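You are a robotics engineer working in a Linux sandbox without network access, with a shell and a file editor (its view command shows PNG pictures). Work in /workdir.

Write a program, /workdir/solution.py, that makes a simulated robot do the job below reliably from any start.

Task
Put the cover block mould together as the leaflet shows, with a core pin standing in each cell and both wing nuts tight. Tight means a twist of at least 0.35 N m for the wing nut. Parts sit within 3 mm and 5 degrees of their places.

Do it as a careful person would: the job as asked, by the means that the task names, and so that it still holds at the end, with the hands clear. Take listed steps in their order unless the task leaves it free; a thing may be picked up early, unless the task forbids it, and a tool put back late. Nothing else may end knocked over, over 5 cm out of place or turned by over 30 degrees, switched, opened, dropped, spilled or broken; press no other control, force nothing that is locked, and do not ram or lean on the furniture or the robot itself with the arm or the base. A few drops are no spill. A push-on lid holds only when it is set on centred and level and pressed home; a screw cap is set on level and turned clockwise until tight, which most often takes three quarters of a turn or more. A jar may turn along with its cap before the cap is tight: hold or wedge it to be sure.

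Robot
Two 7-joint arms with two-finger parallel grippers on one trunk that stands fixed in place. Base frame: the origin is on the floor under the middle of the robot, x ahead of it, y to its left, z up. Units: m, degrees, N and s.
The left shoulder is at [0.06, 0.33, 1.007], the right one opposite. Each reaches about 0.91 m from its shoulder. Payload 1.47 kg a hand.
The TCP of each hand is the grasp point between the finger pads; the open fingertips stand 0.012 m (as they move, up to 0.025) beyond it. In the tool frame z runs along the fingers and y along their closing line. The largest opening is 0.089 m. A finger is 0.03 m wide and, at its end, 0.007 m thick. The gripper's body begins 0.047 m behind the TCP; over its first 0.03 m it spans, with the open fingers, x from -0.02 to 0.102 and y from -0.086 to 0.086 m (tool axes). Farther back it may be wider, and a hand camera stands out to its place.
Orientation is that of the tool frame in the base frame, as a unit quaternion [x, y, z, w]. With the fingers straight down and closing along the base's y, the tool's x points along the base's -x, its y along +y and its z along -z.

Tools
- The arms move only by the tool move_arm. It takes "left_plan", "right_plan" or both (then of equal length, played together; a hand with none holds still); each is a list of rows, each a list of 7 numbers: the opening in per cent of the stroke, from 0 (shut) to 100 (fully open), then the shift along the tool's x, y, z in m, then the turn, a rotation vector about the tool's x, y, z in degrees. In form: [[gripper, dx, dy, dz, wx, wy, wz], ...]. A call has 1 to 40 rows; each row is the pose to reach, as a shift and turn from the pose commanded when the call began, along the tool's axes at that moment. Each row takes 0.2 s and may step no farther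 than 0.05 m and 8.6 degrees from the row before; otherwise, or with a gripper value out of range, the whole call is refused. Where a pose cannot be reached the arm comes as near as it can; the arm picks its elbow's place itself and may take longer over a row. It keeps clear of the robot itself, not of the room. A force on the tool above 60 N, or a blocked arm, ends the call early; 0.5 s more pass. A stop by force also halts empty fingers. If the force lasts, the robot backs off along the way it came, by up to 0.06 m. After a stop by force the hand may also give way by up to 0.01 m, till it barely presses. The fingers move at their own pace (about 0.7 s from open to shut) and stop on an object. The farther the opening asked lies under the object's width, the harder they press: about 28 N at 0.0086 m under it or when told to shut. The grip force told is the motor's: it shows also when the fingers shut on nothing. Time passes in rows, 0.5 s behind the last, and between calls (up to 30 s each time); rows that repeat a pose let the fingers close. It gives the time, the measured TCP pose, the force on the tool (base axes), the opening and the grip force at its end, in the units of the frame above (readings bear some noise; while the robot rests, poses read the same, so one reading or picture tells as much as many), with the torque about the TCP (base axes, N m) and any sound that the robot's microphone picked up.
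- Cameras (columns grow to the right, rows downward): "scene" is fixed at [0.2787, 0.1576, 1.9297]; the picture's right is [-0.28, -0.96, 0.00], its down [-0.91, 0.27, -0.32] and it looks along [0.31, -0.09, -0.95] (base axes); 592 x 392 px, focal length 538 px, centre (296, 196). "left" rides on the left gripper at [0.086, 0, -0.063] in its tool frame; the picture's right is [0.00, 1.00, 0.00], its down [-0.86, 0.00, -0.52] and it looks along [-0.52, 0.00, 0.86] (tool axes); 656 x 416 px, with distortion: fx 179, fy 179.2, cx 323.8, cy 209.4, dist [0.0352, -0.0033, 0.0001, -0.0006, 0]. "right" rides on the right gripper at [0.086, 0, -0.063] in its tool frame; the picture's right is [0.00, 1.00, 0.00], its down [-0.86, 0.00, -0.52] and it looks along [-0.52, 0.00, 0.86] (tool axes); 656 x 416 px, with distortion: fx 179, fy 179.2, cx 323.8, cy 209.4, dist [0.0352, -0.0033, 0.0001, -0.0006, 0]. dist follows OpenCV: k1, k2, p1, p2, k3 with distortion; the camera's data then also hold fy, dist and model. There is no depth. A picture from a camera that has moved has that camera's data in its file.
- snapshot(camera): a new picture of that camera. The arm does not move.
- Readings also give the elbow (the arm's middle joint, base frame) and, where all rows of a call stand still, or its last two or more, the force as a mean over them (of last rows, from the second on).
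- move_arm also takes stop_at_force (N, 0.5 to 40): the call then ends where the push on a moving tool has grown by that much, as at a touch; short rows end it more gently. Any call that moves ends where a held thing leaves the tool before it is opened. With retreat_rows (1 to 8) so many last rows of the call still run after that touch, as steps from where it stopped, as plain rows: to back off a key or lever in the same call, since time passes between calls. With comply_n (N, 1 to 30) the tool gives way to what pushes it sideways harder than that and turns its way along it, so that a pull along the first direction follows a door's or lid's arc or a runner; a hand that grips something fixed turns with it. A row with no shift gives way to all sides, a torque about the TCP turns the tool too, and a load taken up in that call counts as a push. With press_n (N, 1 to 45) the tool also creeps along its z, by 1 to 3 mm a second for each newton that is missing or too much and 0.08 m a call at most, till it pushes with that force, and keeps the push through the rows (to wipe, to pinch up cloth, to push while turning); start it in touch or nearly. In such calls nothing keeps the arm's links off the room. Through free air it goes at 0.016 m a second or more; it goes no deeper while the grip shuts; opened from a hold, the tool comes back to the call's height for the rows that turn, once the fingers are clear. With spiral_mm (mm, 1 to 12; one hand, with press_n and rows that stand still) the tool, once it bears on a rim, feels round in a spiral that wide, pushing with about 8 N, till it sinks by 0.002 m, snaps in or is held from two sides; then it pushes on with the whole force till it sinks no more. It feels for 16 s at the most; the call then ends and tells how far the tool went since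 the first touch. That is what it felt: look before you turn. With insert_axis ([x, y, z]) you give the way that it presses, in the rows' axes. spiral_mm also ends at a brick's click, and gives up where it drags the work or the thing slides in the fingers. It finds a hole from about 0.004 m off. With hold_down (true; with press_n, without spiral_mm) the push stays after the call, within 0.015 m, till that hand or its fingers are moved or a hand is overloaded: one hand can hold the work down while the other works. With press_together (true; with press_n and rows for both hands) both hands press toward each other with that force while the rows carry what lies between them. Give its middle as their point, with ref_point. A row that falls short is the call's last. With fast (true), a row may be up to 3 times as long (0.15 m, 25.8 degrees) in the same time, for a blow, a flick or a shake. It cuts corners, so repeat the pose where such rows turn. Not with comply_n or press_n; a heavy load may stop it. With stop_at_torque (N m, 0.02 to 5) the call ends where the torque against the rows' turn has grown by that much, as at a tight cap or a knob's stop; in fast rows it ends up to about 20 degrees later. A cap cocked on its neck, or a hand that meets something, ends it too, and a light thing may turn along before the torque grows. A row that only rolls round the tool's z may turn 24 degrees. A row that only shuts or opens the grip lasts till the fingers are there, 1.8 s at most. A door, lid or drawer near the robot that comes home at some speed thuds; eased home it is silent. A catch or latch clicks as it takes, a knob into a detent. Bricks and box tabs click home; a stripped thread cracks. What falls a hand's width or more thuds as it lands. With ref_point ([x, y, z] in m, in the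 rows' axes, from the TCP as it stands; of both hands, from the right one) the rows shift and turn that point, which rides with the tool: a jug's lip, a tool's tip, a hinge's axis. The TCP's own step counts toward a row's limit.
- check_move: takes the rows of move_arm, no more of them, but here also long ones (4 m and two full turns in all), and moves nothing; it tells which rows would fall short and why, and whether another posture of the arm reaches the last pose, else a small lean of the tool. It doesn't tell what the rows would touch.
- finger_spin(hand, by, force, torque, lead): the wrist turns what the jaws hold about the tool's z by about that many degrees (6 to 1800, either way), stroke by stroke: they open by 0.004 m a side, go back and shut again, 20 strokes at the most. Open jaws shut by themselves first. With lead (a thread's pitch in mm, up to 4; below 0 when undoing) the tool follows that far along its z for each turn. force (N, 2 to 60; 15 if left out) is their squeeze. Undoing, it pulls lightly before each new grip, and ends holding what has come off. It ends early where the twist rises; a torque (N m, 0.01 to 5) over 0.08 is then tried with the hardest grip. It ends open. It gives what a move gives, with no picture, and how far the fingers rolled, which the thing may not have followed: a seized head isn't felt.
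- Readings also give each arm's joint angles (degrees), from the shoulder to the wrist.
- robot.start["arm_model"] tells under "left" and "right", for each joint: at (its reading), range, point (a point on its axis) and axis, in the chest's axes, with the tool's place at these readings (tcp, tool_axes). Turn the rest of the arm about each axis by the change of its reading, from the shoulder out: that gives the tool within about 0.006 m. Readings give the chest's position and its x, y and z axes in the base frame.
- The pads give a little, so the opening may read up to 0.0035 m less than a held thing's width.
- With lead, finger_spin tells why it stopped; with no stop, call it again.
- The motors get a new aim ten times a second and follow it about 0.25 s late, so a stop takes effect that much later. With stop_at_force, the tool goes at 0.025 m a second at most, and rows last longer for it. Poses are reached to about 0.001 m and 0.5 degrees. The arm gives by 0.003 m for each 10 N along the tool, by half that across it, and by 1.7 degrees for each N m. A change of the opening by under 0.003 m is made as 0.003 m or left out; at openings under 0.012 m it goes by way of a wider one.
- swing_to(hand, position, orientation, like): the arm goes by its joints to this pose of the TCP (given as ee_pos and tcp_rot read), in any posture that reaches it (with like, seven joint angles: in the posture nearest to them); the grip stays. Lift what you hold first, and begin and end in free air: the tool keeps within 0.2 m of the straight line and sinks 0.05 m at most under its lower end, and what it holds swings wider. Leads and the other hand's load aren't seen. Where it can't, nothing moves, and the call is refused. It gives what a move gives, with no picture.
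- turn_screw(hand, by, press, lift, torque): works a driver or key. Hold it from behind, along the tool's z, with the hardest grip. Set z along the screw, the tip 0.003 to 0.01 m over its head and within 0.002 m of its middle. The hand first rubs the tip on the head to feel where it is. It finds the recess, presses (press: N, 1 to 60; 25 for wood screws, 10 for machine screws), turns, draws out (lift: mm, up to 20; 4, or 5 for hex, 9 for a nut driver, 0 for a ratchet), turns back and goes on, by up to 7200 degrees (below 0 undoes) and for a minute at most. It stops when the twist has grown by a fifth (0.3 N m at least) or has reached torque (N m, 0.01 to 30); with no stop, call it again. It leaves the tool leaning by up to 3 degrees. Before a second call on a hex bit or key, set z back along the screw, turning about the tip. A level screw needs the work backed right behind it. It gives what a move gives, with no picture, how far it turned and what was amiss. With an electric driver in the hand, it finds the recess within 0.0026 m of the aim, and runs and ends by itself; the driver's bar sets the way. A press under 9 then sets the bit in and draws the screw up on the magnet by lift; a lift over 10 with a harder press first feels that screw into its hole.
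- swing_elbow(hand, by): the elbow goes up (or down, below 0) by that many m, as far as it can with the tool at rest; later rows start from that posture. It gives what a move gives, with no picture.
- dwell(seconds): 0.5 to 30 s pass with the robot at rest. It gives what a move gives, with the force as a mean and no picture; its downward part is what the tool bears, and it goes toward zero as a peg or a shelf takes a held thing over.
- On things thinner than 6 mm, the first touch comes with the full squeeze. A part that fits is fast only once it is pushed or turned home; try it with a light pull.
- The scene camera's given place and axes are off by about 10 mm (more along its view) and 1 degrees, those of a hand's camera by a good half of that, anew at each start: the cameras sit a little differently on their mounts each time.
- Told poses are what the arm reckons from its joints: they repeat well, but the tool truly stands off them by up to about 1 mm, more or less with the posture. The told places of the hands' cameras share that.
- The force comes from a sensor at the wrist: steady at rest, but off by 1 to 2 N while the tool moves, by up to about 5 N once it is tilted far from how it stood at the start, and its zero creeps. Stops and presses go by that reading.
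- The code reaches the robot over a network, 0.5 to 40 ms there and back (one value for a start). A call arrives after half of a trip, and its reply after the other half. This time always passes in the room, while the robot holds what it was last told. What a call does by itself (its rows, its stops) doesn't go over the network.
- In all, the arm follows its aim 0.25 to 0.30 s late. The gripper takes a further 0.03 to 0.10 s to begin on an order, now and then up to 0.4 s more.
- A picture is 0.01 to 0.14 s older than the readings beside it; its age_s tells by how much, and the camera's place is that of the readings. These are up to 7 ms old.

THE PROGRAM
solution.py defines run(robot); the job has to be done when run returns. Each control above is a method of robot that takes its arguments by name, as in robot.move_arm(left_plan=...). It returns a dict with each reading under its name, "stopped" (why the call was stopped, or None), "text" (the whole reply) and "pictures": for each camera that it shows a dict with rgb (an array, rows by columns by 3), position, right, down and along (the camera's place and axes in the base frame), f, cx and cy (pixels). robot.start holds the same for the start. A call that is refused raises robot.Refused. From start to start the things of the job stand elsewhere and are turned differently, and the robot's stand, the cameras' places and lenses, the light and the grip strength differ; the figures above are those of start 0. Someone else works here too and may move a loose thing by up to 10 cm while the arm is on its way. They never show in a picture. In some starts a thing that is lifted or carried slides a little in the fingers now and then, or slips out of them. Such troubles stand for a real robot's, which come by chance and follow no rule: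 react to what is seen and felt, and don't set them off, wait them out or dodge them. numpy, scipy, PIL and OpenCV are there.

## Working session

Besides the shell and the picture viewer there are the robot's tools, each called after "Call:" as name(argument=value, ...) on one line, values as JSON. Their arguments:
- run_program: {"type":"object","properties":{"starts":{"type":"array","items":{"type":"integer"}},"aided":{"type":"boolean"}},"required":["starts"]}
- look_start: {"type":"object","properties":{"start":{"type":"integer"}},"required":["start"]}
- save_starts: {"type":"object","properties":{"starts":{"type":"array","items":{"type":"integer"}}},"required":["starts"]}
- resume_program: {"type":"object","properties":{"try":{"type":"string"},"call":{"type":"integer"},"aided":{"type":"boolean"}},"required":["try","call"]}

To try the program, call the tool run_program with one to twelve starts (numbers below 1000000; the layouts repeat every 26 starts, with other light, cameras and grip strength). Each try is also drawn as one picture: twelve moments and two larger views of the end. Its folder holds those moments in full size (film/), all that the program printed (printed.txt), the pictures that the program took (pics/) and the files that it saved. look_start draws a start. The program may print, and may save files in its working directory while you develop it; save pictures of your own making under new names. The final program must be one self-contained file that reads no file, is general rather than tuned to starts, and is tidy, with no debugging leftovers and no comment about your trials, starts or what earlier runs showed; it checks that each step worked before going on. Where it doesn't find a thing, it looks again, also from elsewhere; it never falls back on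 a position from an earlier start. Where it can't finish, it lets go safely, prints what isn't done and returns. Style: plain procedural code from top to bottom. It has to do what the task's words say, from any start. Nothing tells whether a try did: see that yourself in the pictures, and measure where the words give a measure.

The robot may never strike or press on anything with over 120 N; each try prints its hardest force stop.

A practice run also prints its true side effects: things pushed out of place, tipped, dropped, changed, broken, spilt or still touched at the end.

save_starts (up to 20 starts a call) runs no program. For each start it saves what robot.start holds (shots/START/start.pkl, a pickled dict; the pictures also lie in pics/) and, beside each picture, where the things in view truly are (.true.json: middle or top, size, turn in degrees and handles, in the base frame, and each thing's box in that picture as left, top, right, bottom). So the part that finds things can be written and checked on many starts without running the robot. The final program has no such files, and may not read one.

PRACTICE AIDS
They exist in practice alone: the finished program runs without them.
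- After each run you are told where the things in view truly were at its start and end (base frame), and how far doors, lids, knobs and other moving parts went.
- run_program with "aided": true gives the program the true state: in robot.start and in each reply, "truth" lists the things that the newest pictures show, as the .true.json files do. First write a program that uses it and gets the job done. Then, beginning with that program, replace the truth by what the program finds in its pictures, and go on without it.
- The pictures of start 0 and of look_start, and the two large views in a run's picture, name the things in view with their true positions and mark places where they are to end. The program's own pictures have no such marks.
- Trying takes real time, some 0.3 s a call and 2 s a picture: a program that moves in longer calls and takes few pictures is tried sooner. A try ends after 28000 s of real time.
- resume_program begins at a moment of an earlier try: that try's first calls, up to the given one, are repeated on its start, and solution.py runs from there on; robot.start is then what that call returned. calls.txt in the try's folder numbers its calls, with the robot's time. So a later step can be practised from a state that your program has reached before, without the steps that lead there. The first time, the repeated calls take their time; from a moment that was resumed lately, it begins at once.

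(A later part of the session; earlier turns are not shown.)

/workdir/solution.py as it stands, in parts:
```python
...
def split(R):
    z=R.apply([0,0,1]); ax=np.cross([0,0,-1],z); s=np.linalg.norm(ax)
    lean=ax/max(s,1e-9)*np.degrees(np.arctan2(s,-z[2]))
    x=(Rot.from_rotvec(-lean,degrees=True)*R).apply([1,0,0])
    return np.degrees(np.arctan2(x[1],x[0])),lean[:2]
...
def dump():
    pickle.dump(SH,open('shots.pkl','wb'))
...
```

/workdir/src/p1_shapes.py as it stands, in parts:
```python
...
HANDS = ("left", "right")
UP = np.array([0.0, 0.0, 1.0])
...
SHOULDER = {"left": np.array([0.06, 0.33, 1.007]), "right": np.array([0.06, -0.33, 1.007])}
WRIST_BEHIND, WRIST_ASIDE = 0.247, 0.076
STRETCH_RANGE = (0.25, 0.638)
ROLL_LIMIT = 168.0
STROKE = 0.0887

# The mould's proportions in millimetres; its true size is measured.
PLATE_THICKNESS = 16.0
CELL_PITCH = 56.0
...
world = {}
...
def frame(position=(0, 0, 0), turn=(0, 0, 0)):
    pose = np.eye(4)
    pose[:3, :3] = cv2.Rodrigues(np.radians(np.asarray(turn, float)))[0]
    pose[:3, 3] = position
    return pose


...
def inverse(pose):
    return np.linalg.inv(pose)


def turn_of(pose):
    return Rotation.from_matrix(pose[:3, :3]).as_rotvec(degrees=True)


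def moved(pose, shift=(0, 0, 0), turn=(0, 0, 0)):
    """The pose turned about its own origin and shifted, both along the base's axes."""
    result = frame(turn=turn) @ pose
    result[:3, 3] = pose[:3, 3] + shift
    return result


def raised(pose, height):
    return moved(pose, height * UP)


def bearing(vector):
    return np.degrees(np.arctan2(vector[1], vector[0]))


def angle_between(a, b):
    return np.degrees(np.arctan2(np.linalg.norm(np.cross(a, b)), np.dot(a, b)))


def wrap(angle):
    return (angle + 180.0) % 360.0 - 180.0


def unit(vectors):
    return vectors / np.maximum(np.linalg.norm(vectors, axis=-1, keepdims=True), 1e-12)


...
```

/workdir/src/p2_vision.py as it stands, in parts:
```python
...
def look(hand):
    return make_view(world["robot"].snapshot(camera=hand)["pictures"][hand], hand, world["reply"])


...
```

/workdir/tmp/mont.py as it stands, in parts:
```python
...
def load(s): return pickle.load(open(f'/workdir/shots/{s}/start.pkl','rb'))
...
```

```bash
cd /workdir && cat > src/p3_motion.py <<'E'

# ---------------------------------------------------------------- moving

def call(control, **arguments):
    world["reply"] = getattr(world["robot"], control)(**arguments)
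    return world["reply"]


def tool_pose(hand, reply=None):
    reply = reply or world["reply"]
    turn = Rotation.from_quat(reply[hand + "_tcp_rot"]).as_rotvec(degrees=True)
    return frame(reply[hand + "_ee_pos"], turn)


def tool_frame(position, heading, lean=(0, 0, 0)):
    """Fingers down with the camera toward the heading, then turned by the lean."""
    return frame(position, lean) @ frame(turn=(0, 0, heading)) @ frame(turn=(180, 0, 0))


def heading_and_lean(pose):
    lean = unit(np.cross(-UP, pose[:3, 2])) * angle_between(-UP, pose[:3, 2])
    return bearing((frame(turn=-lean) @ pose)[:3, 0]), lean


def stretch_and_roll(hand, pose):
    """The distance from shoulder to wrist, and about how far the last joint is turned."""
    out = (pose[:3, 3] - SHOULDER[hand]) @ pose[:3, :3]
    return np.hypot(np.hypot(*out[:2]) - WRIST_ASIDE, out[2] - WRIST_BEHIND), bearing(out)


def within_reach(hand, pose):
    stretch, roll = stretch_and_roll(hand, pose)
    return STRETCH_RANGE[0] < stretch < STRETCH_RANGE[1] and abs(roll) < ROLL_LIMIT


def poses_between(hand, start, end, step=0.04):
    """A straight way that turns the hand round the side on which its last joint has room."""
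    (heading, lean), (end_heading, end_lean) = heading_and_lean(start), heading_and_lean(end)
    turn = stretch_and_roll(hand, end)[1] - stretch_and_roll(hand, start)[1]
    turn += wrap(end_heading - heading - turn)
    if abs(turn) > 345:
        turn = wrap(turn)
    shift = end[:3, 3] - start[:3, 3]
    count = int(max(np.linalg.norm(shift) / step, (abs(turn) + np.linalg.norm(end_lean - lean)) / 8)) + 1
    return [tool_frame(start[:3, 3] + share * shift, heading + share * turn, lean + share * (end_lean - lean))
            for share in np.arange(1, count + 1) / count]


def follow(hand, poses, **options):
    """Moves through the poses; returns why the move was stopped, or None."""
    opening = float(np.clip(100 * world["opening"][hand] / STROKE, 0, 100))
    for first in range(0, len(poses), 20):
        back = inverse(tool_pose(hand))
        steps = [back @ pose for pose in poses[first:first + 20]]
        rows = [[opening, *step[:3, 3].tolist(), *turn_of(step).tolist()] for step in steps]
        stopped = call("move_arm", **{hand + "_plan": rows}, **options)["stopped"]
        if stopped:
            return stopped
    return None


def move_straight(hand, pose, step=0.04, **options):
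    return follow(hand, poses_between(hand, tool_pose(hand), pose, step) + [pose], **options)


def viewpoint(hand, target, roll, distance, lean=(0, 0, 0)):
    """A pose within reach whose camera has the target well clear of the fingers."""
    out = unit((target - SHOULDER[hand]) * [1, 1, 0])
    pose = tool_frame(target, bearing(out) + roll, lean) @ frame(CAMERA_AT - distance * CLEAR_SIGHT)
    for _ in range(40):
        stretch = stretch_and_roll(hand, pose)[0]
        pose = moved(pose, out * (np.clip(stretch, STRETCH_RANGE[0] + 0.03, STRETCH_RANGE[1] - 0.02) - stretch))
    return pose
E
python3 - <<'E'
import re
s=open('/workdir/src/p1_shapes.py').read()
s=s.replace("STROKE = 0.0887\n","STROKE = 0.0887\nCAMERA_AT = np.array([0.086, 0.0, -0.063])\nCLEAR_SIGHT = np.array([-0.34, 0.0, 0.94])\n").replace("ROLL_LIMIT = 168.0","ROLL_LIMIT = 160.0")
open('/workdir/src/p1_shapes.py','w').write(s)
E
cat > dev/hook.py <<'E'

# ================= DEV HOOK
import pickle as _pk, builtins as _b, time as _t, traceback as _tb
_SH=[]
def log(*a):
    with open('log.txt','a') as f: f.write(' '.join(str(np.round(x,4)) if isinstance(x,(np.ndarray,float)) else str(x) for x in a)+'\n')
def print(*a):
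    log('PRINT',*a); _b.print(*a)
class _Spy:
    def __init__(s,r): s.r=r; s.start=r.start; s.Refused=r.Refused; s.last=r.start; s.n=0
    def __getattr__(s,name):
        def f(**kw):
            import sys
            fr=sys._getframe(1); st=[]
            while fr and fr.f_code.co_name!='run': st.append(fr.f_code.co_name); fr=fr.f_back
            tag='/'.join(x for x in st[::-1] if x not in('call','follow','look','move_straight','<listcomp>'))
            try: r=getattr(s.r,name)(**kw)
            except Exception as e:
                log('REFUSED',tag,name,e); raise
            s.n+=1
            if name=='snapshot':
                c=kw['camera']; v=dict(r['pictures'][c]); v.update(tag=tag,hand=c,truth=r.get('truth'),n=s.n,reply={k:x for k,x in s.last.items() if k.startswith(('left','right'))})
                v['world']=_pk.dumps({k:x for k,x in world.items() if k in('scale','mount','things','table','held')},2) if not any('views' in t for t in world.get('things',[])) else None
                v['png']=cv2.imencode('.png',v.pop('rgb'))[1].tobytes(); _SH.append(v)
                log(f'#{s.n} snap {len(_SH)-1} {c} {tag}')
            elif 'time_s' in r:
                h=kw.get('hand') or ('left' if 'left_plan' in kw else 'right'); e=''
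                if name=='move_arm':
                    rows=kw[h+'_plan']; want=tool_pose(h,s.last)@frame(rows[-1][1:4],rows[-1][4:]); got=tool_pose(h,r)
                    e=f"n{len(rows)} g{rows[-1][0]*.887:.0f} err{np.round((got-want)[:3,3]*1000,1)} {np.linalg.norm(turn_of(got@inverse(want))):.1f}d sr{stretch_and_roll(h,got)[0]:.3f},{stretch_and_roll(h,got)[1]:.0f}"
                o={k:x for k,x in kw.items() if not k.endswith('plan') and k!='hand'}
                log(f"#{s.n} t{r['time_s']:.0f} {tag} {h[0]} {r[h+'_ee_pos']} {e} {o or ''} F{r[h+'_force']} M{r[h+'_moment']} gap{r[h+'_finger_gap']*1000:.1f}/{r[h+'_gripper_force']} j{np.round(r[h+'_joint angles']).astype(int).tolist()}"+(f" STOP {r['stopped']}" if r['stopped'] else ''))
                s.last=r
            r=dict(r); r.pop('truth',None)
            return r
        return f
_run=run
def run(robot):
    t=_t.process_time()
    try: _run(_Spy(robot))
    except Exception:
        log(_tb.format_exc()); raise
    finally:
        log('cpu',_t.process_time()-t); _pk.dump(_SH,open('shots.pkl','wb'))
E
cat > dev/collect.py <<'E'

def park_pose(hand):
    side = 1 if hand == "left" else -1
    return tool_frame((0.40, 0.36*side, 1.07), 120*side)
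def run(robot):
    world.update(robot=robot, reply=robot.start, opening={h:STROKE for h in HANDS}, mount={h:np.eye(4) for h in HANDS+("scene",)}, things=[])
    T=robot.start['truth']
    sd=[t for t in T if t['name']=='mould side'][0]; s=sd['size'][0]/0.25; z0=sd['foot_top_z'][0]
    P=[t for t in T if t['name']=='core pin']
    a=np.radians(P[0]['yaw']); u=np.array([np.cos(a),np.sin(a),0]); v=np.array([-u[1],u[0],0])
    B=np.mean([p['centre'] for p in P],0)-0.25*s*u-0.04*v; B[2]=z0+0.016*s
    for h in HANDS: move_straight(h,park_pose(h))
    for h in HANDS: call("swing_elbow",hand=h,by=0.2); look(h)
    look("scene")
    for h in HANDS:
        k=1 if h=="left" else -1
        out=unit((B-SHOULDER[h])*[1,1,0]); across=np.cross(out,UP)
        for roll,d,lo,ls in [(130,0.28,0,0),(100,0.22,25,0),(40,0.22,10,20),(-20,0.24,20,0),(-80,0.20,0,0),(-135,0.24,10,-20)]:
            move_straight(h,viewpoint(h,B,roll*k,d,lo*across+ls*k*out)); look(h)
        call("swing_elbow",hand=h,by=0.2)
        for a_,b_,roll in [(0.12,0.10,-100),(0.12,-0.17,-60),(0.28,-0.02,30),(0.40,0.10,80),(0.40,-0.15,100)]:
            move_straight(h,viewpoint(h,B-k*a_*u+b_*v,roll*k,0.30)); look(h)
        move_straight(h,park_pose(h)); call("swing_elbow",hand=h,by=0.2)
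E
cat src/p1_shapes.py src/p2_vision.py src/p3_motion.py dev/collect.py dev/hook.py > solution.py; python3 -c "import solution"
```

```text
(no output)
```

Call:
run_program(starts=[0,16], aided=true)

```text
start 0: the program ran to its end; ended at 80 s after 58 calls; force stops 0; side effects: none; picture: runs/010_start0/film.png
truly, at the start (base frame, m): mould side middle [0.647, 0.254, 0.757], turned -13.0 degrees; divider plate middle [0.595, -0.158, 0.772], turned -86.0 degrees; end block middle [0.756, 0.151, 0.761], turned -119.0 degrees; mould side middle [0.674, 0.443, 0.757], turned -160.0 degrees; divider plate middle [0.598, -0.204, 0.772], turned -86.0 degrees; end block middle [0.471, -0.251, 0.761], turned -62.0 degrees; core pin middle [0.695, -0.148, 0.779], turned -86.0 degrees; core pin middle [0.698, -0.194, 0.779], turned -86.0 degrees; core pin middle [0.701, -0.24, 0.779], turned -86.0 degrees; wing nut middle [0.489, 0.383, 0.75], turned 13.0 degrees; wing nut middle [0.761, -0.158, 0.75], turned 61.0 degrees
truly, at the end (base frame, m): mould side middle [0.647, 0.254, 0.757], turned -13.0 degrees; divider plate middle [0.595, -0.158, 0.772], turned -86.0 degrees; end block middle [0.756, 0.151, 0.761], turned -119.0 degrees; mould side middle [0.674, 0.443, 0.757], turned -160.0 degrees; divider plate middle [0.598, -0.204, 0.772], turned -86.0 degrees; end block middle [0.471, -0.251, 0.761], turned -62.0 degrees; core pin middle [0.695, -0.148, 0.779], turned -86.0 degrees; core pin middle [0.698, -0.194, 0.779], turned -86.0 degrees; core pin middle [0.701, -0.24, 0.779], turned -86.0 degrees; wing nut middle [0.489, 0.383, 0.75], turned 13.0 degrees; wing nut middle [0.761, -0.158, 0.75], turned 61.0 degrees

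start 16: the program ran to its end; ended at 79 s after 58 calls; force stops 2, the hardest at 81 N; side effects: none; picture: runs/010_start16/film.png
truly, at the start (base frame, m): mould side middle [0.398, -0.237, 0.761], turned 21.0 degrees; divider plate middle [0.53, -0.566, 0.777], turned -103.0 degrees; end block middle [0.877, -0.099, 0.766], turned -41.0 degrees; mould side middle [0.67, -0.051, 0.761], turned -20.0 degrees; divider plate middle [0.518, -0.616, 0.777], turned -103.0 degrees; end block middle [0.376, -0.58, 0.766], turned -75.0 degrees; core pin middle [0.629, -0.584, 0.785], turned -103.0 degrees; core pin middle [0.617, -0.634, 0.785], turned -103.0 degrees; core pin middle [0.605, -0.684, 0.785], turned -103.0 degrees; wing nut middle [0.699, 0.069, 0.753], turned -139.0 degrees; wing nut middle [0.608, -0.744, 0.753], turned -39.0 degrees
truly, at the end (base frame, m): mould side middle [0.398, -0.237, 0.761], turned 21.0 degrees; divider plate middle [0.53, -0.566, 0.777], turned -103.0 degrees; end block middle [0.877, -0.099, 0.766], turned -41.0 degrees; mould side middle [0.67, -0.051, 0.761], turned -20.0 degrees; divider plate middle [0.518, -0.616, 0.777], turned -103.0 degrees; end block middle [0.376, -0.58, 0.766], turned -75.0 degrees; core pin middle [0.629, -0.584, 0.785], turned -103.0 degrees; core pin middle [0.617, -0.634, 0.785], turned -103.0 degrees; core pin middle [0.605, -0.684, 0.785], turned -103.0 degrees; wing nut middle [0.699, 0.069, 0.753], turned -139.0 degrees
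```

```bash
cd /workdir && grep -v snap runs/010_start16/log.txt | cut -c1-330; echo; grep -v snap runs/010_start0/log.txt | sed 's/F\[.*gap/gap/' | cut -c1-200
```

```text
#1 t5  l [0.4275, 0.16, 1.0325] n20 g89 err[-0.2 -0.1  0.2] 0.4d sr0.426,3  F[0.1, -0.2, -0.1] M[0.02, 0.01, 0.0] gap88.8/0.0 j[26, -14, -1, 121, 0, 73, 3]
#2 t9  l [0.4016, 0.3599, 1.0698] n19 g89 err[ 1.6 -0.1 -0.2] 0.3d sr0.410,115  F[0.0, 0.0, 0.2] M[0.02, 0.0, -0.01] gap88.8/0.1 j[-5, -26, 0, 125, 0, 82, 115]
#3 t11  r [0.3999, -0.36, 1.07] n9 g89 err[-0.1  0.   0. ] 0.3d sr0.408,-115  F[0.0, -0.1, -0.1] M[0.0, 0.0, -0.01] gap88.8/0.0 j[-57, -37, 38, 124, 21, 86, 93]
#4 t12  l [0.4016, 0.3598, 1.0697]  {'by': 0.2} F[0.0, 0.0, 0.1] M[0.01, 0.0, 0.0] gap88.8/0.0 j[-5, -26, 0, 125, 0, 81, 115]
#6 t14  r [0.3997, -0.3599, 1.0699]  {'by': 0.2} F[-0.4, -0.1, 0.0] M[0.01, -0.05, 0.01] gap88.8/0.0 j[-14, -27, 7, 126, 3, 81, 112]
#9 t17  l [0.5374, -0.0362, 1.0821] n12 g89 err[-1.5  0.4 -0.5] 0.5d sr0.616,116  F[0.1, 0.2, -0.1] M[-0.03, 0.01, 0.0] gap88.8/0.1 j[23, 30, 24, 59, -12, 93, 122]
#11 t19  l [0.6553, -0.1487, 0.9893] n8 g89 err[-0.2 -0.3  0.1] 0.2d sr0.618,87  F[0.0, -0.2, 0.0] M[-0.02, 0.03, 0.0] gap88.8/0.1 j[23, 47, 27, 58, -17, 54, 94]
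#13 t22  l [0.4837, -0.1854, 1.0628] n12 g89 err[ 0.5 -0.2  0.7] 0.2d sr0.619,40  F[0.1, -0.3, 0.1] M[0.0, 0.02, -0.01] gap88.8/0.0 j[43, 37, 27, 56, -38, 85, 56]
#15 t25  l [0.4601, -0.2512, 1.0814] n12 g89 err[-0.9  0.1 -0.1] 0.4d sr0.618,-16  F[0.0, 0.1, -0.1] M[-0.04, 0.02, -0.01] gap88.8/0.1 j[34, 39, 41, 57, -30, 72, -3]
#17 t28  l [0.4256, -0.2302, 1.0494] n11 g89 err[88.1 19.  42. ] 36.4d sr0.636,-38  F[0.8, 1.6, 3.5] M[-0.17, 0.03, 0.01] gap88.8/0.1 j[36, 48, 46, 44, -27, 91, -29] STOP stopped in row 8 (left hand): the force on the tool passed its limit at 81 N (the readings are from after the stop) (hand on the other arm); the commanded pose
#19 t30  l [0.4468, -0.2177, 1.0202] n15 g89 err[-28.9 -12.6 -23.3] 60.7d sr0.641,-72  F[2.9, 1.8, 2.6] M[-0.2, 0.17, -0.02] gap88.8/0.1 j[32, 54, 50, 40, -26, 94, -64] STOP stopped in row 8 (left hand): the force on the tool passed its limit at 69 N (the readings are from after the stop) (hand on the other arm); the commanded p
#21 t31  l [0.441, -0.2247, 1.0131]  {'by': 0.2} F[0.1, -0.2, 0.1] M[0.02, 0.01, 0.01] gap88.8/0.0 j[44, 47, 17, 44, -1, 89, -74]
#22 t33  l [0.3614, -0.1781, 1.1013] n5 g89 err[-0.2  0.3 -0.1] 0.5d sr0.616,-81  F[0.2, 0.2, 0.0] M[-0.02, 0.02, 0.0] gap88.8/0.0 j[48, 27, 18, 59, -8, 94, -77]
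#24 t34  l [0.333, -0.1925, 1.1015] n5 g89 err[46.6 23.5  0.1] 18.5d sr0.617,-68  F[0.0, 0.2, 0.1] M[-0.02, 0.01, 0.0] gap88.8/0.1 j[52, 27, 17, 59, -8, 95, -64]
#26 t38  l [0.5939, 0.0763, 1.1002] n17 g89 err[ 0.2  0.3 -1.2] 0.2d sr0.618,21  F[0.0, 0.0, 0.0] M[0.0, 0.0, 0.0] gap88.8/0.0 j[30, 27, -7, 59, 3, 95, 19]
#28 t40  l [0.6478, 0.2723, 1.1018] n9 g89 err[-0.5 -0.1  0.4] 0.3d sr0.618,62  F[0.1, 0.1, 0.2] M[-0.01, 0.02, -0.01] gap88.8/0.1 j[20, 28, -23, 58, 11, 95, 56]
#30 t42  l [0.6387, 0.2273, 1.1014] n3 g89 err[-0.3  0.  -0. ] 0.3d sr0.615,82  F[0.1, 0.2, -0.1] M[-0.02, 0.01, 0.0] gap88.8/0.1 j[26, 27, -24, 60, 11, 94, 76]
#32 t44  l [0.4006, 0.36, 1.0703] n8 g89 err[0.6 0.  0.3] 0.3d sr0.409,115  F[0.0, -0.1, 0.0] M[0.01, 0.0, 0.0] gap88.8/0.1 j[26, -30, -24, 125, -12, 83, 127]
#33 t45  l [0.4004, 0.3602, 1.0703]  {'by': 0.2} F[-0.2, 0.1, 0.0] M[0.0, -0.03, 0.01] gap88.8/0.1 j[13, -27, -14, 125, -7, 82, 122]
#34 t47  r [0.5097, -0.5043, 1.0824] n7 g89 err[ 0.7 -0.3 -0.2] 0.2d sr0.519,-113  F[0.0, 0.2, -0.7] M[-0.03, 0.01, 0.0] gap88.8/0.1 j[-23, 1, 2, 97, 0, 82, 113]
#36 t49  r [0.4841, -0.5219, 0.9891] n8 g89 err[-0.6 -0.2 -0.1] 0.3d sr0.346,-78  F[0.3, 0.4, 0.0] M[-0.04, 0.05, -0.03] gap88.8/0.1 j[-21, -16, -6, 139, 13, 35, 68]
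#38 t52  r [0.7082, -0.381, 1.0611] n12 g89 err[ 0.4  0.8 -1. ] 0.4d sr0.604,-40  F[-0.2, 0.3, -0.1] M[-0.05, -0.02, 0.0] gap88.8/0.1 j[-4, 30, 10, 65, -27, 80, 53]
#40 t55  r [0.6892, -0.3216, 1.0816] n12 g89 err[-0.2 -0.4  0.1] 0.5d sr0.549,15  F[0.3, 0.3, -0.1] M[-0.05, 0.04, -0.03] gap88.8/0.0 j[-18, 15, 23, 87, -10, 59, -9]
#42 t58  r [0.6743, -0.225, 1.0075] n12 g89 err[0.1 0.4 0.1] 0.3d sr0.601,66  F[0.4, 0.0, 0.1] M[0.0, 0.05, 0.0] gap88.8/0.1 j[-12, 35, 34, 67, -19, 83, -56]
#44 t61  r [0.4682, -0.3454, 1.044] n11 g89 err[-0.  -0.6  0.5] 0.3d sr0.392,133  F[0.1, 0.3, 0.0] M[-0.03, 0.03, -0.01] gap88.8/0.0 j[-43, -22, 25, 127, 33, 72, -160]
#46 t62  r [0.4685, -0.3452, 1.0441]  {'by': 0.2} F[0.3, 0.5, -0.2] M[-0.06, 0.04, -0.01] gap88.8/0.1 j[-43, -22, 25, 127, 33, 72, -160]
#47 t65  r [0.6506, -0.3054, 1.1022] n10 g89 err[-0.   0.3  0.8] 0.1d sr0.618,82  F[-0.3, 0.2, 0.3] M[-0.04, -0.05, 0.0] gap88.8/0.1 j[-20, 31, 37, 58, -18, 96, -73]
#49 t67  r [0.5823, -0.328, 1.101] n7 g89 err[-0.2 -0.9 -0.4] 0.3d sr0.561,42  F[0.0, 0.3, -0.3] M[-0.05, 0.0, -0.01] gap88.8/0.0 j[-27, 11, 32, 83, -6, 87, -38]
#51 t70  r [0.5034, -0.7221, 1.1002] n15 g89 err[ 0.9 -0.1 -1.2] 0.4d sr0.620,-21  F[0.1, 0.6, -0.1] M[-0.08, 0.03, -0.01] gap88.8/0.2 j[-47, 28, 8, 58, -4, 95, 23]
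#53 t73  r [0.3884, -0.8215, 1.1026] n9 g89 err[0.6 0.4 1.2] 0.2d sr0.618,-62  F[0.2, 0.4, -0.5] M[-0.06, 0.03, 0.0] gap88.8/0.0 j[-54, 27, -4, 58, 2, 95, 61]
#55 t74  r [0.2366, -0.8251, 1.1012] n5 g89 err[-0.8  0.3 -0.2] 0.5d sr0.563,-79  F[0.1, 0.4, -0.3] M[-0.06, 0.02, -0.01] gap88.8/0.0 j[-59, 10, -13, 83, 2, 87, 78]
#57 t78  r [0.3993, -0.3592, 1.0729] n14 g89 err[-0.7  0.8  2.9] 0.4d sr0.410,-115  F[-0.1, 0.3, -0.6] M[-0.04, -0.01, -0.02] gap88.8/0.0 j[-35, -30, 23, 125, 11, 83, 103]
#58 t79  r [0.3994, -0.3593, 1.0727]  {'by': 0.2} F[-0.1, 0.3, -0.2] M[-0.07, -0.02, -0.02] gap88.8/0.0 j[-21, -28, 12, 125, 6, 82, 109]
cpu 0.7541

#1 t5  l [0.3812, 0.2609, 1.0904] n20 g89 err[-0.5 -0.5  0.1] 0.2d sr0.415,-10  gap88.7/0.0 j[24, -29, -9, 124, -4, 85, -5]
#2 t9  l [0.4006, 0.3603, 1.0708] n19 g89 err[0.6 0.3 0.8] 0.3d sr0.410,115  gap88.7/0.1 j[-10, -26, 4, 125, 1, 82, 114]
#3 t11  r [0.3995, -0.3595, 1.0697] n9 g89 err[-0.5  0.5 -0.3] 0.3d sr0.407,-115  gap88.7/0.0 j[-19, -28, 11, 126, 5, 82, 110]
#4 t12  l [0.4006, 0.3605, 1.0707]  {'by': 0.2} gap88.7/0.0 j[-10, -26, 4, 125, 1, 82, 113]
#6 t13  r [0.3996, -0.3596, 1.0698]  {'by': 0.2} gap88.7/0.0 j[-19, -28, 11, 126, 5, 81, 110]
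#9 t16  l [0.6014, 0.2103, 1.0792] n8 g89 err[0.2 0.1 0.2] 0.3d sr0.575,116  gap88.7/0.1 j[1, 16, 15, 78, -4, 86, 118]
#11 t18  l [0.5894, 0.2387, 0.9851] n8 g89 err[-0.3  0.7 -0.4] 0.1d sr0.407,81  gap88.7/0.0 j[-6, -2, 13, 125, 16, 34, 69]
#13 t21  l [0.6569, 0.0273, 1.0591] n12 g89 err[ 0.5 -0.8  0.7] 0.3d sr0.619,40  gap88.7/0.1 j[22, 37, 21, 56, -34, 84, 54]
#15 t24  l [0.6598, -0.0391, 1.0783] n12 g89 err[-0.1  0.7  0.5] 0.4d sr0.615,-15  gap88.7/0.1 j[12, 37, 36, 60, -26, 70, -4]
#17 t27  l [0.5489, -0.0896, 1.003] n12 g89 err[ 0.1 -0.5 -0.8] 0.3d sr0.617,-66  gap88.7/0.1 j[16, 44, 46, 58, -30, 88, -53]
#19 t30  l [0.4835, 0.0963, 1.0406] n11 g89 err[0.1 0.7 0.8] 0.1d sr0.448,-134  gap88.7/0.0 j[-77, 26, 108, 116, -6, 61, -129]
#21 t31  l [0.4838, 0.0961, 1.0407]  {'by': 0.2} gap88.7/0.0 j[-87, 16, 114, 116, 6, 61, -138]
#22 t34  l [0.5615, 0.0124, 1.0966] n10 g89 err[-0.1 -0.3 -1.2] 0.3d sr0.617,-82  gap88.7/0.0 j[-114, -40, 115, 57, 36, 101, -99]
#24 t35  l [0.4798, -0.0458, 1.0989] n5 g89 err[-0.6 -0.   1.1] 0.4d sr0.594,-44  gap88.7/0.0 j[-92, -37, 104, 69, 36, 98, -64]
#26 t39  l [0.6472, 0.4048, 1.0966] n16 g89 err[-1.7  0.8 -1.2] 0.5d sr0.618,21  gap88.7/0.0 j[-151, -47, 100, 56, 49, 106, -1]
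#28 t42  l [0.5849, 0.6064, 1.0973] n9 g89 err[-0.6  0.5 -0.5] 0.3d sr0.617,62  gap88.7/0.2 j[-171, -50, 94, 56, 54, 108, 39]
#30 t44  l [0.3918, 0.5956, 1.0977] n6 g89 err[ 0.3  0.1 -0.1] 0.4d sr0.484,74  gap88.7/0.0 j[-137, -50, 61, 103, 44, 102, 37]
#32 t46  l [0.3995, 0.3596, 1.0703] n7 g89 err[-0.5 -0.4  0.3] 0.5d sr0.407,115  gap88.7/0.1 j[-106, -75, 46, 119, 52, 117, 59]
#33 t47  l [0.3997, 0.3602, 1.0701]  {'by': 0.2} gap88.7/0.1 j[-38, -30, 25, 125, 13, 83, 102]
#34 t50  r [0.6171, -0.1464, 1.0782] n9 g89 err[ 0.3 -0.6 -0.8] 0.4d sr0.601,-116  gap88.7/0.1 j[0, 26, 27, 67, -12, 90, 123]
#36 t52  r [0.6074, -0.1742, 0.9854] n8 g89 err[-0.3  0.3 -0.1] 0.4d sr0.436,-82  gap88.7/0.2 j[-16, 4, 31, 119, 10, 35, 75]
#38 t55  r [0.6274, 0.0233, 1.0574] n12 g89 err[-0.4  0.5 -1. ] 0.3d sr0.618,-40  gap88.7/0.0 j[22, 38, 32, 57, -41, 86, 57]
#40 t58  r [0.6284, 0.0923, 1.0783] n12 g89 err[ 0.3 -0.3  0.5] 0.2d sr0.618,15  gap88.7/0.0 j[12, 41, 48, 57, -36, 74, 0]
#42 t61  r [0.5099, 0.1305, 1.004] n12 g89 err[-0.4  0.3  0.2] 0.3d sr0.618,66  gap88.7/0.1 j[18, 47, 54, 57, -36, 91, -50]
#44 t64  r [0.4903, -0.0422, 1.0409] n11 g89 err[ 0.8 -0.3  1.1] 0.2d sr0.476,134  gap88.7/0.1 j[-52, 46, 101, 107, -31, 68, -112]
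#46 t66  r [0.4904, -0.0423, 1.04]  {'by': 0.2} gap88.7/0.0 j[-59, 13, 90, 109, 8, 62, -140]
#47 t68  r [0.5269, 0.0369, 1.0978] n10 g89 err[0.2 0.2 0. ] 0.2d sr0.619,82  gap88.7/0.0 j[10, 35, 50, 57, -26, 98, -69]
#49 t70  r [0.4805, 0.0883, 1.0984] n5 g89 err[-0.6  0.1  0.6] 0.2d sr0.619,44  gap88.7/0.0 j[19, 33, 45, 57, -23, 97, -33]
#51 t73  r [0.6527, -0.3405, 1.0969] n15 g89 err[-0.7 -0.2 -0.9] 0.4d sr0.616,-21  gap88.7/0.1 j[-14, 28, 21, 60, -9, 94, 26]
#53 t76  r [0.6228, -0.518, 1.0951] n9 g89 err[ 6.8 19.5 -2.7] 3.9d sr0.618,-60  gap88.7/0.1 j[-22, 28, 7, 58, -6, 94, 63]
#55 t78  r [0.4812, -0.5357, 1.1003] n5 g89 err[11.8 21.1  2.5] 7.1d sr0.514,-75  gap88.7/0.0 j[-27, -3, 4, 98, -6, 83, 80]
#57 t79  r [0.402, -0.3817, 1.0875] n6 g89 err[  2.  -21.7  17.5] 10.3d sr0.416,-119  gap88.7/0.0 j[-28, -28, 11, 123, 13, 84, 106]
#58 t80  r [0.4021, -0.3822, 1.0877]  {'by': 0.2} gap88.7/0.0 j[-28, -28, 11, 123, 13, 84, 106]
cpu 0.7336
```

View /workdir/runs/010_start16/film.png

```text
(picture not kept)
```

```bash
cd /workdir && sed -n 50,60p runs/010_start0/calls.txt | cut -c1-600; ls runs/010_start0; grep '^#17 ' runs/010_start16/log.txt; python3 - <<'E'
import pickle
st=pickle.load(open('/workdir/shots/0/start.pkl','rb'))
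print(st['arm_model']); print(st.keys())
for n in range(26):
    st=pickle.load(open(f'/workdir/shots/{n}/start.pkl','rb')); print(n,st['left_ee_pos'],st['right_ee_pos'],st['left_joint angles'][6],st['right_joint angles'][6],st['pictures']['scene']['position'], st['chest position'])
E
```

```text
50 69.8 s snapshot
51 73.4 s move_arm
52 73.4 s snapshot
53 75.8 s move_arm
54 75.8 s snapshot
55 77.5 s move_arm
56 77.5 s snapshot
57 79.3 s move_arm
58 80.2 s swing_elbow
calls.txt
film
film.png
log.txt
pics
printed.txt
shots.pkl
solution.py
#17 t28  l [0.4256, -0.2302, 1.0494] n11 g89 err[88.1 19.  42. ] 36.4d sr0.636,-38  F[0.8, 1.6, 3.5] M[-0.17, 0.03, 0.01] gap88.8/0.1 j[36, 48, 46, 44, -27, 91, -29] STOP stopped in row 8 (left hand): the force on the tool passed its limit at 81 N (the readings are from after the stop) (hand on the other arm); the commanded pose is now the measured one
{'left': {'at': [63.73, -27.04, -24.46, 115.92, -10.82, 89.1, -137.98], 'range': [[-175.0, 175.0], [-116.0, 118.0], [-175.0, 175.0], [-3.0, 181.0], [-175.0, 175.0], [-95.0, 178.0], [-175.0, 175.0]], 'point': [[0.06, 0.33, 0.0], [0.06, 0.33, 0.0], [0.0011, 0.4494, 0.261], [0.0394, 0.4209, 0.2827], [0.3051, 0.2023, 0.3529], [0.3051, 0.2023, 0.3529], [0.3616, 0.1517, 0.2558]], 'axis': [[0.0, 0.0, -1.0], [0.8967, 0.4426, 0.0], [0.2012, -0.4076, -0.8907], [0.653, 0.7336, -0.1882], [-0.7446, 0.6673, 0.0172], [0.6674, 0.7447, -0.0005], [0.0015, -0.0007, 1.0]], 'slides': [False, False, False, False, False, False, False], 'tcp': [0.3614, 0.1518, 0.106], 'tool_axes': [[-1.0, -0.0028, 0.0015], [-0.0028, 1.0, 0.0007], [-0.0015, 0.0007, -1.0]]}, 'right': {'at': [-41.58, -35.73, -3.24, 128.23, -1.9, 87.47, 135.85], 'range': [[-175.0, 175.0], [-116.0, 118.0], [-175.0, 175.0], [-3.0, 181.0], [-175.0, 175.0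], [-95.0, 178.0], [-175.0, 175.0]], 'point': [[0.06, -0.33, 0.0], [0.06, -0.33, 0.0], [-0.068, -0.2164, 0.2378], [-0.0381, -0.2469, 0.2685], [0.2081, -0.4894, 0.3307], [0.2081, -0.4894, 0.3307], [0.2627, -0.5423, 0.2336]], 'axis': [[0.0, 0.0, 1.0], [0.6637, 0.748, 0.0], [-0.4368, 0.3876, 0.8118], [0.697, 0.7163, 0.033], [0.717, -0.6956, -0.0443], [0.6963, 0.7177, -0.0001], [-0.0002, 0.0001, -1.0]], 'slides': [False, False, False, False, False, False, False], 'tcp': [0.2626, -0.5423, 0.0838], 'tool_axes': [[-1.0, -0.0002, 0.0002], [-0.0002, 1.0, 0.0001], [-0.0002, 0.0001, -1.0]]}}
dict_keys(['stopped', 'text', 'time_s', 'left_ee_pos', 'left_tcp_rot', 'left_force', 'left_moment', 'left_finger_gap', 'left_gripper_force', 'left_joint angles', 'left_elbow', 'right_ee_pos', 'right_tcp_rot', 'right_force', 'right_moment', 'right_finger_gap', 'right_gripper_force', 'right_joint angles', 'right_elbow', 'chest position', 'chest axes', 'pictures', 'arm_model'])
0 [0.3614, 0.1518, 1.1129] [0.2627, -0.5423, 1.0909] -138.0 135.9 [0.2787 0.1576 1.9297] [-0.0001, -0.0003, 1.0069]
1 [0.3621, 0.1483, 1.0925] [0.2652, -0.5398, 1.1133] -142.8 136.7 [ 0.3748 -0.0404  1.9489] [-0.0002, -0.0, 1.0071]
2 [0.3866, 0.5613, 1.073] [0.4678, -0.3288, 1.0412] 143.5 -148.1 [0.3644 0.1082 1.8772] [-0.0, -0.0001, 1.0071]
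3 [0.3572, 0.1611, 1.0893] [0.4118, -0.2096, 1.0671] -137.2 -132.6 [ 0.3562 -0.1861  1.8035] [-0.0001, 0.0, 1.0071]
4 [0.4303, 0.3171, 1.0263] [0.302, -0.4969, 1.0141] 156.5 141.1 [0.343  0.3578 1.8941] [0.0001, 0.0001, 1.0069]
5 [0.4276, 0.24, 1.0243] [0.2884, -0.5141, 1.0085] -145.8 137.7 [ 0.3433 -0.2287  1.9172] [-0.0001, -0.0001, 1.007]
6 [0.4201, 0.1945, 1.046] [0.369, -0.1304, 1.0896] -147.1 -145.8 [ 0.4013 -0.012   1.8611] [-0.0, 0.0001, 1.0071]
7 [0.3814, 0.0874, 1.0683] [0.4881, -0.307, 1.0421] -141.4 -148.6 [0.4334 0.1588 1.856 ] [-0.0, -0.0001, 1.0069]
8 [0.3701, 0.1296, 1.0966] [0.4789, -0.3133, 1.0343] -143.8 -147.6 [0.3147 0.187  1.8538] [-0.0001, 0.0001, 1.007]
9 [0.4482, 0.1155, 1.0301] [0.2442, -0.5583, 1.0456] -150.4 130.4 [0.0062 0.8016 1.1265] [-0.0001, 0.0002, 1.0069]
10 [0.4407, 0.142, 1.0286] [0.2742, -0.5312, 1.0933] -151.8 134.7 [ 0.249  -0.0027  1.9357] [0.0, 0.0001, 1.007]
11 [0.4017, 0.2299, 1.1068] [0.2885, -0.5146, 1.0184] -143.7 137.3 [ 0.2981 -0.0999  1.9451] [-0.0001, 0.0001, 1.007]
12 [0.4476, 0.1175, 1.059] [0.2421, -0.5593, 1.0493] -150.0 129.7 [0.2693 0.2227 2.2441] [-0.0002, 0.0001, 1.0071]
13 [0.3674, 0.1352, 1.0857] [0.2592, -0.5458, 1.0661] -139.9 135.0 [ 0.227  -0.2633  1.9001] [-0.0001, 0.0, 1.007]
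14 [0.4463, 0.1224, 1.0224] [0.2618, -0.5442, 1.0994] -150.5 133.4 [ 0.1874 -0.2515  1.9041] [0.0001, 0.0001, 1.0072]
15 [0.4402, 0.1427, 1.0603] [0.3542, -0.1675, 1.1155] -151.9 -139.0 [0.3414 0.1032 1.8759] [-0.0002, 0.0001, 1.0069]
16 [0.4585, -0.0621, 0.9905] [0.4246, -0.4793, 1.0929] -134.1 140.3 [ 0.2855 -0.0644  1.837 ] [0.0001, -0.0, 1.0071]
17 [0.3876, 0.0608, 1.0512] [0.3685, -0.2801, 1.0943] -140.9 -145.8 [ 0.3482 -0.0053  1.9597] [0.0, -0.0001, 1.007]
18 [0.3774, 0.1062, 1.0836] [0.4461, -0.2937, 1.0464] -140.9 -152.1 [ 0.3315 -0.5197  1.6997] [-0.0001, 0.0001, 1.0071]
19 [0.4273, 0.1763, 1.0779] [0.2665, -0.5394, 1.0624] -144.0 136.8 [0.2383 0.2651 2.2984] [0.0001, -0.0, 1.007]
20 [0.3855, 0.069, 1.1043] [0.3654, -0.2844, 1.0788] -141.5 -145.0 [0.2463 0.7493 1.4196] [0.0, -0.0001, 1.0071]
21 [0.3654, 0.1416, 1.0928] [0.4167, -0.2, 1.0283] -144.3 -145.7 [0.4077 0.0461 1.8424] [0.0, -0.0, 1.0069]
22 [0.4498, 0.1089, 1.0201] [0.256, -0.5487, 1.0903] -150.5 132.2 [-0.0766  1.41    1.7967] [0.0001, 0.0001, 1.007]
23 [0.4579, 0.0667, 0.9996] [0.3898, -0.3994, 1.1116] -146.5 151.6 [0.4477 0.1528 1.8537] [0.0, 0.0, 1.0071]
24 [0.3814, 0.0899, 1.0887] [0.3889, -0.2511, 1.1125] -141.4 -134.2 [ 0.3202 -0.0482  1.8598] [0.0001, -0.0, 1.0069]
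25 [0.3817, 0.0869, 1.1163] [0.3828, -0.2603, 1.0784] -141.6 -145.5 [ 0.2964 -0.0424  1.8454] [-0.0, -0.0001, 1.007]
```

View /workdir/runs/010_start0/film.png

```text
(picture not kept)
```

```bash
cd /workdir && python3 - <<'E'
s=open('src/p3_motion.py').read()
s=s.replace("frame(CAMERA_AT - distance * CLEAR_SIGHT)","frame(-CAMERA_AT - distance * CLEAR_SIGHT)")
s+='''

def upright_posture(hand, pose):
    """About the joint angles that reach the pose with the elbow straight up."""
    stretch, roll = stretch_and_roll(hand, pose)
    aside = pose[:3, :3] @ [np.cos(np.radians(roll)), np.sin(np.radians(roll)), 0]
    wrist = pose[:3, 3] - WRIST_BEHIND * pose[:3, 2] - WRIST_ASIDE * aside - SHOULDER[hand]
    at_shoulder, at_elbow = (np.degrees(np.arccos(np.clip((a * a + b * b - c * c) / (2 * a * b), -1, 1)))
                             for a, b, c in ((UPPER_ARM, stretch, FOREARM), (UPPER_ARM, FOREARM, stretch)))
    lift, bend = angle_between(UP, wrist) - at_shoulder - 10.2, 202.9 - at_elbow
    forearm = frame(turn=(0, 0, bearing(wrist))) @ frame(turn=(0, lift + bend, 0))
    fingers = pose[:3, 2] @ forearm[:3, :3]
    roll = bearing(forearm[:3, 2] @ pose[:3, :3])
    mirror = 1 if hand == "left" else -1
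    return [float(angle) for angle in (-mirror * bearing(wrist), lift, 0, bend, -mirror * bearing(fingers),
                                       angle_between(UP, fingers), mirror * roll)]


def swing(hand, pose):
    return call("swing_to", hand=hand, position=pose[:3, 3].tolist(), like=upright_posture(hand, pose),
                orientation=Rotation.from_matrix(pose[:3, :3]).as_quat().tolist())["stopped"]
'''
open('src/p3_motion.py','w').write(s)
s=open('src/p1_shapes.py').read()
s=s.replace("WRIST_BEHIND, WRIST_ASIDE","UPPER_ARM, FOREARM = 0.2977, 0.3512\nWRIST_BEHIND, WRIST_ASIDE",1)
open('src/p1_shapes.py','w').write(s)
s=open('dev/hook.py').read()
s=s.replace("                o={k:x for k,x in kw.items() if not k.endswith('plan') and k!='hand'}","""                if name=='swing_to':
                    got=tool_pose(h,r); want=frame(kw['position'],Rotation.from_quat(kw['orientation']).as_rotvec(degrees=True))
                    e=f"SW err{np.round((got-want)[:3,3]*1000,1)} {np.linalg.norm(turn_of(got@inverse(want))):.1f}d sr{stretch_and_roll(h,got)[0]:.3f},{stretch_and_roll(h,got)[1]:.0f} dj{np.abs(np.subtract(kw['like'],r[h+'_joint angles'])).max():.0f}"
                ex=[l for l in r['text'].split('\\n') if l.strip() and not l.startswith(('left_','right_','chest','time_s','stopped','truth'))]
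                if ex: e+=' TEXT '+' | '.join(ex)[:400]
                o={k:x for k,x in kw.items() if not k.endswith('plan') and k not in('hand','position','orientation','like')}""")
open('dev/hook.py','w').write(s)
E
cat > dev/sw.py <<'E'

def run(robot):
    world.update(robot=robot, reply=robot.start, opening={h:STROKE for h in HANDS}, mount={h:np.eye(4) for h in HANDS+("scene",)}, things=[])
    def t(h,p,roll,lean=(0,0,0)):
        pose=tool_frame(p,bearing(np.array(p)-SHOULDER[h])+roll,lean); log('--',h,p,roll,lean,stretch_and_roll(h,pose),np.round(upright_posture(h,pose)))
        try: swing(h,pose)
        except robot.Refused as e: pass
    t('left',[0.36,0.3,1.07],-130); t('left',[0.36,0.3,1.07],-40); t('left',[0.36,0.3,1.07],150); t('left',[0.36,0.3,1.07],-150)
    t('left',[0.25,0.5,1.07],100); t('left',[0.12,0.6,1.07],100); t('left',[0.26,0.45,1.07],100)
    t('right',[0.4,-0.4,1.07],-120); t('right',[0.28,-0.4,1.07],-120); t('right',[0.24,-0.4,1.07],-120);t('right',[0.24,-0.4,1.0],-120)
    t('right',[0.55,-0.4,1.0],-60); t('right',[0.55,-0.4,0.85],-60); t('right',[0.55,-0.4,0.80],-60); t('right',[0.55,-0.4,0.77],-60); t('right',[0.55,-0.4,0.76],-60)
    move_straight('right',raised(tool_pose('right'),0.15))
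    t('right',[0.6,-0.2,0.9],-60); t('right',[0.6,-0.2,0.83],-60); t('right',[0.6,-0.3,0.83],30); t('right',[0.6,-0.3,0.95],30,(20,0,0)); t('right',[0.6,-0.3,0.95],60,(-20,-30,0))
    t('right',[0.75,-0.3,0.88],0);t('right',[0.76,-0.3,0.88],0);t('right',[0.768,-0.3,0.88],0);t('right',[0.78,-0.3,0.88],0)
    t('right',[0.5,-0.3,0.95],0)
    rows=[[100,0,0.45,0,0,0,0]]
    log(robot.check_move(right_plan=rows)['text'])
    t('right',[0.5,-0.46,1.0],-70);t('right',[0.5,-0.49,1.0],-70);t('right',[0.5,-0.505,1.0],-70);t('right',[0.5,-0.52,1.0],-70)
    look('right');look('left')
E
cat src/p1_shapes.py src/p2_vision.py src/p3_motion.py dev/sw.py dev/hook.py > solution.py; python3 -c "import solution"
```

```text
(no output)
```

Call:
run_program(starts=[0], aided=true)

```text
start 0: the program ran to its end; ended at 60 s after 34 calls; force stops 0; side effects: none; picture: runs/011_start0/film.png
truly, at the start (base frame, m): mould side middle [0.647, 0.254, 0.757], turned -13.0 degrees; divider plate middle [0.595, -0.158, 0.772], turned -86.0 degrees; end block middle [0.756, 0.151, 0.761], turned -119.0 degrees; mould side middle [0.674, 0.443, 0.757], turned -160.0 degrees; divider plate middle [0.598, -0.204, 0.772], turned -86.0 degrees; end block middle [0.471, -0.251, 0.761], turned -62.0 degrees; core pin middle [0.695, -0.148, 0.779], turned -86.0 degrees; core pin middle [0.698, -0.194, 0.779], turned -86.0 degrees; core pin middle [0.701, -0.24, 0.779], turned -86.0 degrees; wing nut middle [0.489, 0.383, 0.75], turned 13.0 degrees; wing nut middle [0.761, -0.158, 0.75], turned 61.0 degrees
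truly, at the end (base frame, m): mould side middle [0.647, 0.254, 0.757], turned -13.0 degrees; divider plate middle [0.595, -0.158, 0.772], turned -86.0 degrees; end block middle [0.756, 0.151, 0.761], turned -119.0 degrees; mould side middle [0.674, 0.443, 0.757], turned -160.0 degrees; divider plate middle [0.598, -0.204, 0.772], turned -86.0 degrees; end block middle [0.471, -0.251, 0.761], turned -62.0 degrees; core pin middle [0.695, -0.148, 0.779], turned -86.0 degrees; core pin middle [0.698, -0.194, 0.779], turned -86.0 degrees; core pin middle [0.701, -0.24, 0.779], turned -86.0 degrees; wing nut middle [0.489, 0.383, 0.75], turned 13.0 degrees; wing nut middle [0.761, -0.158, 0.75], turned 61.0 degrees
```

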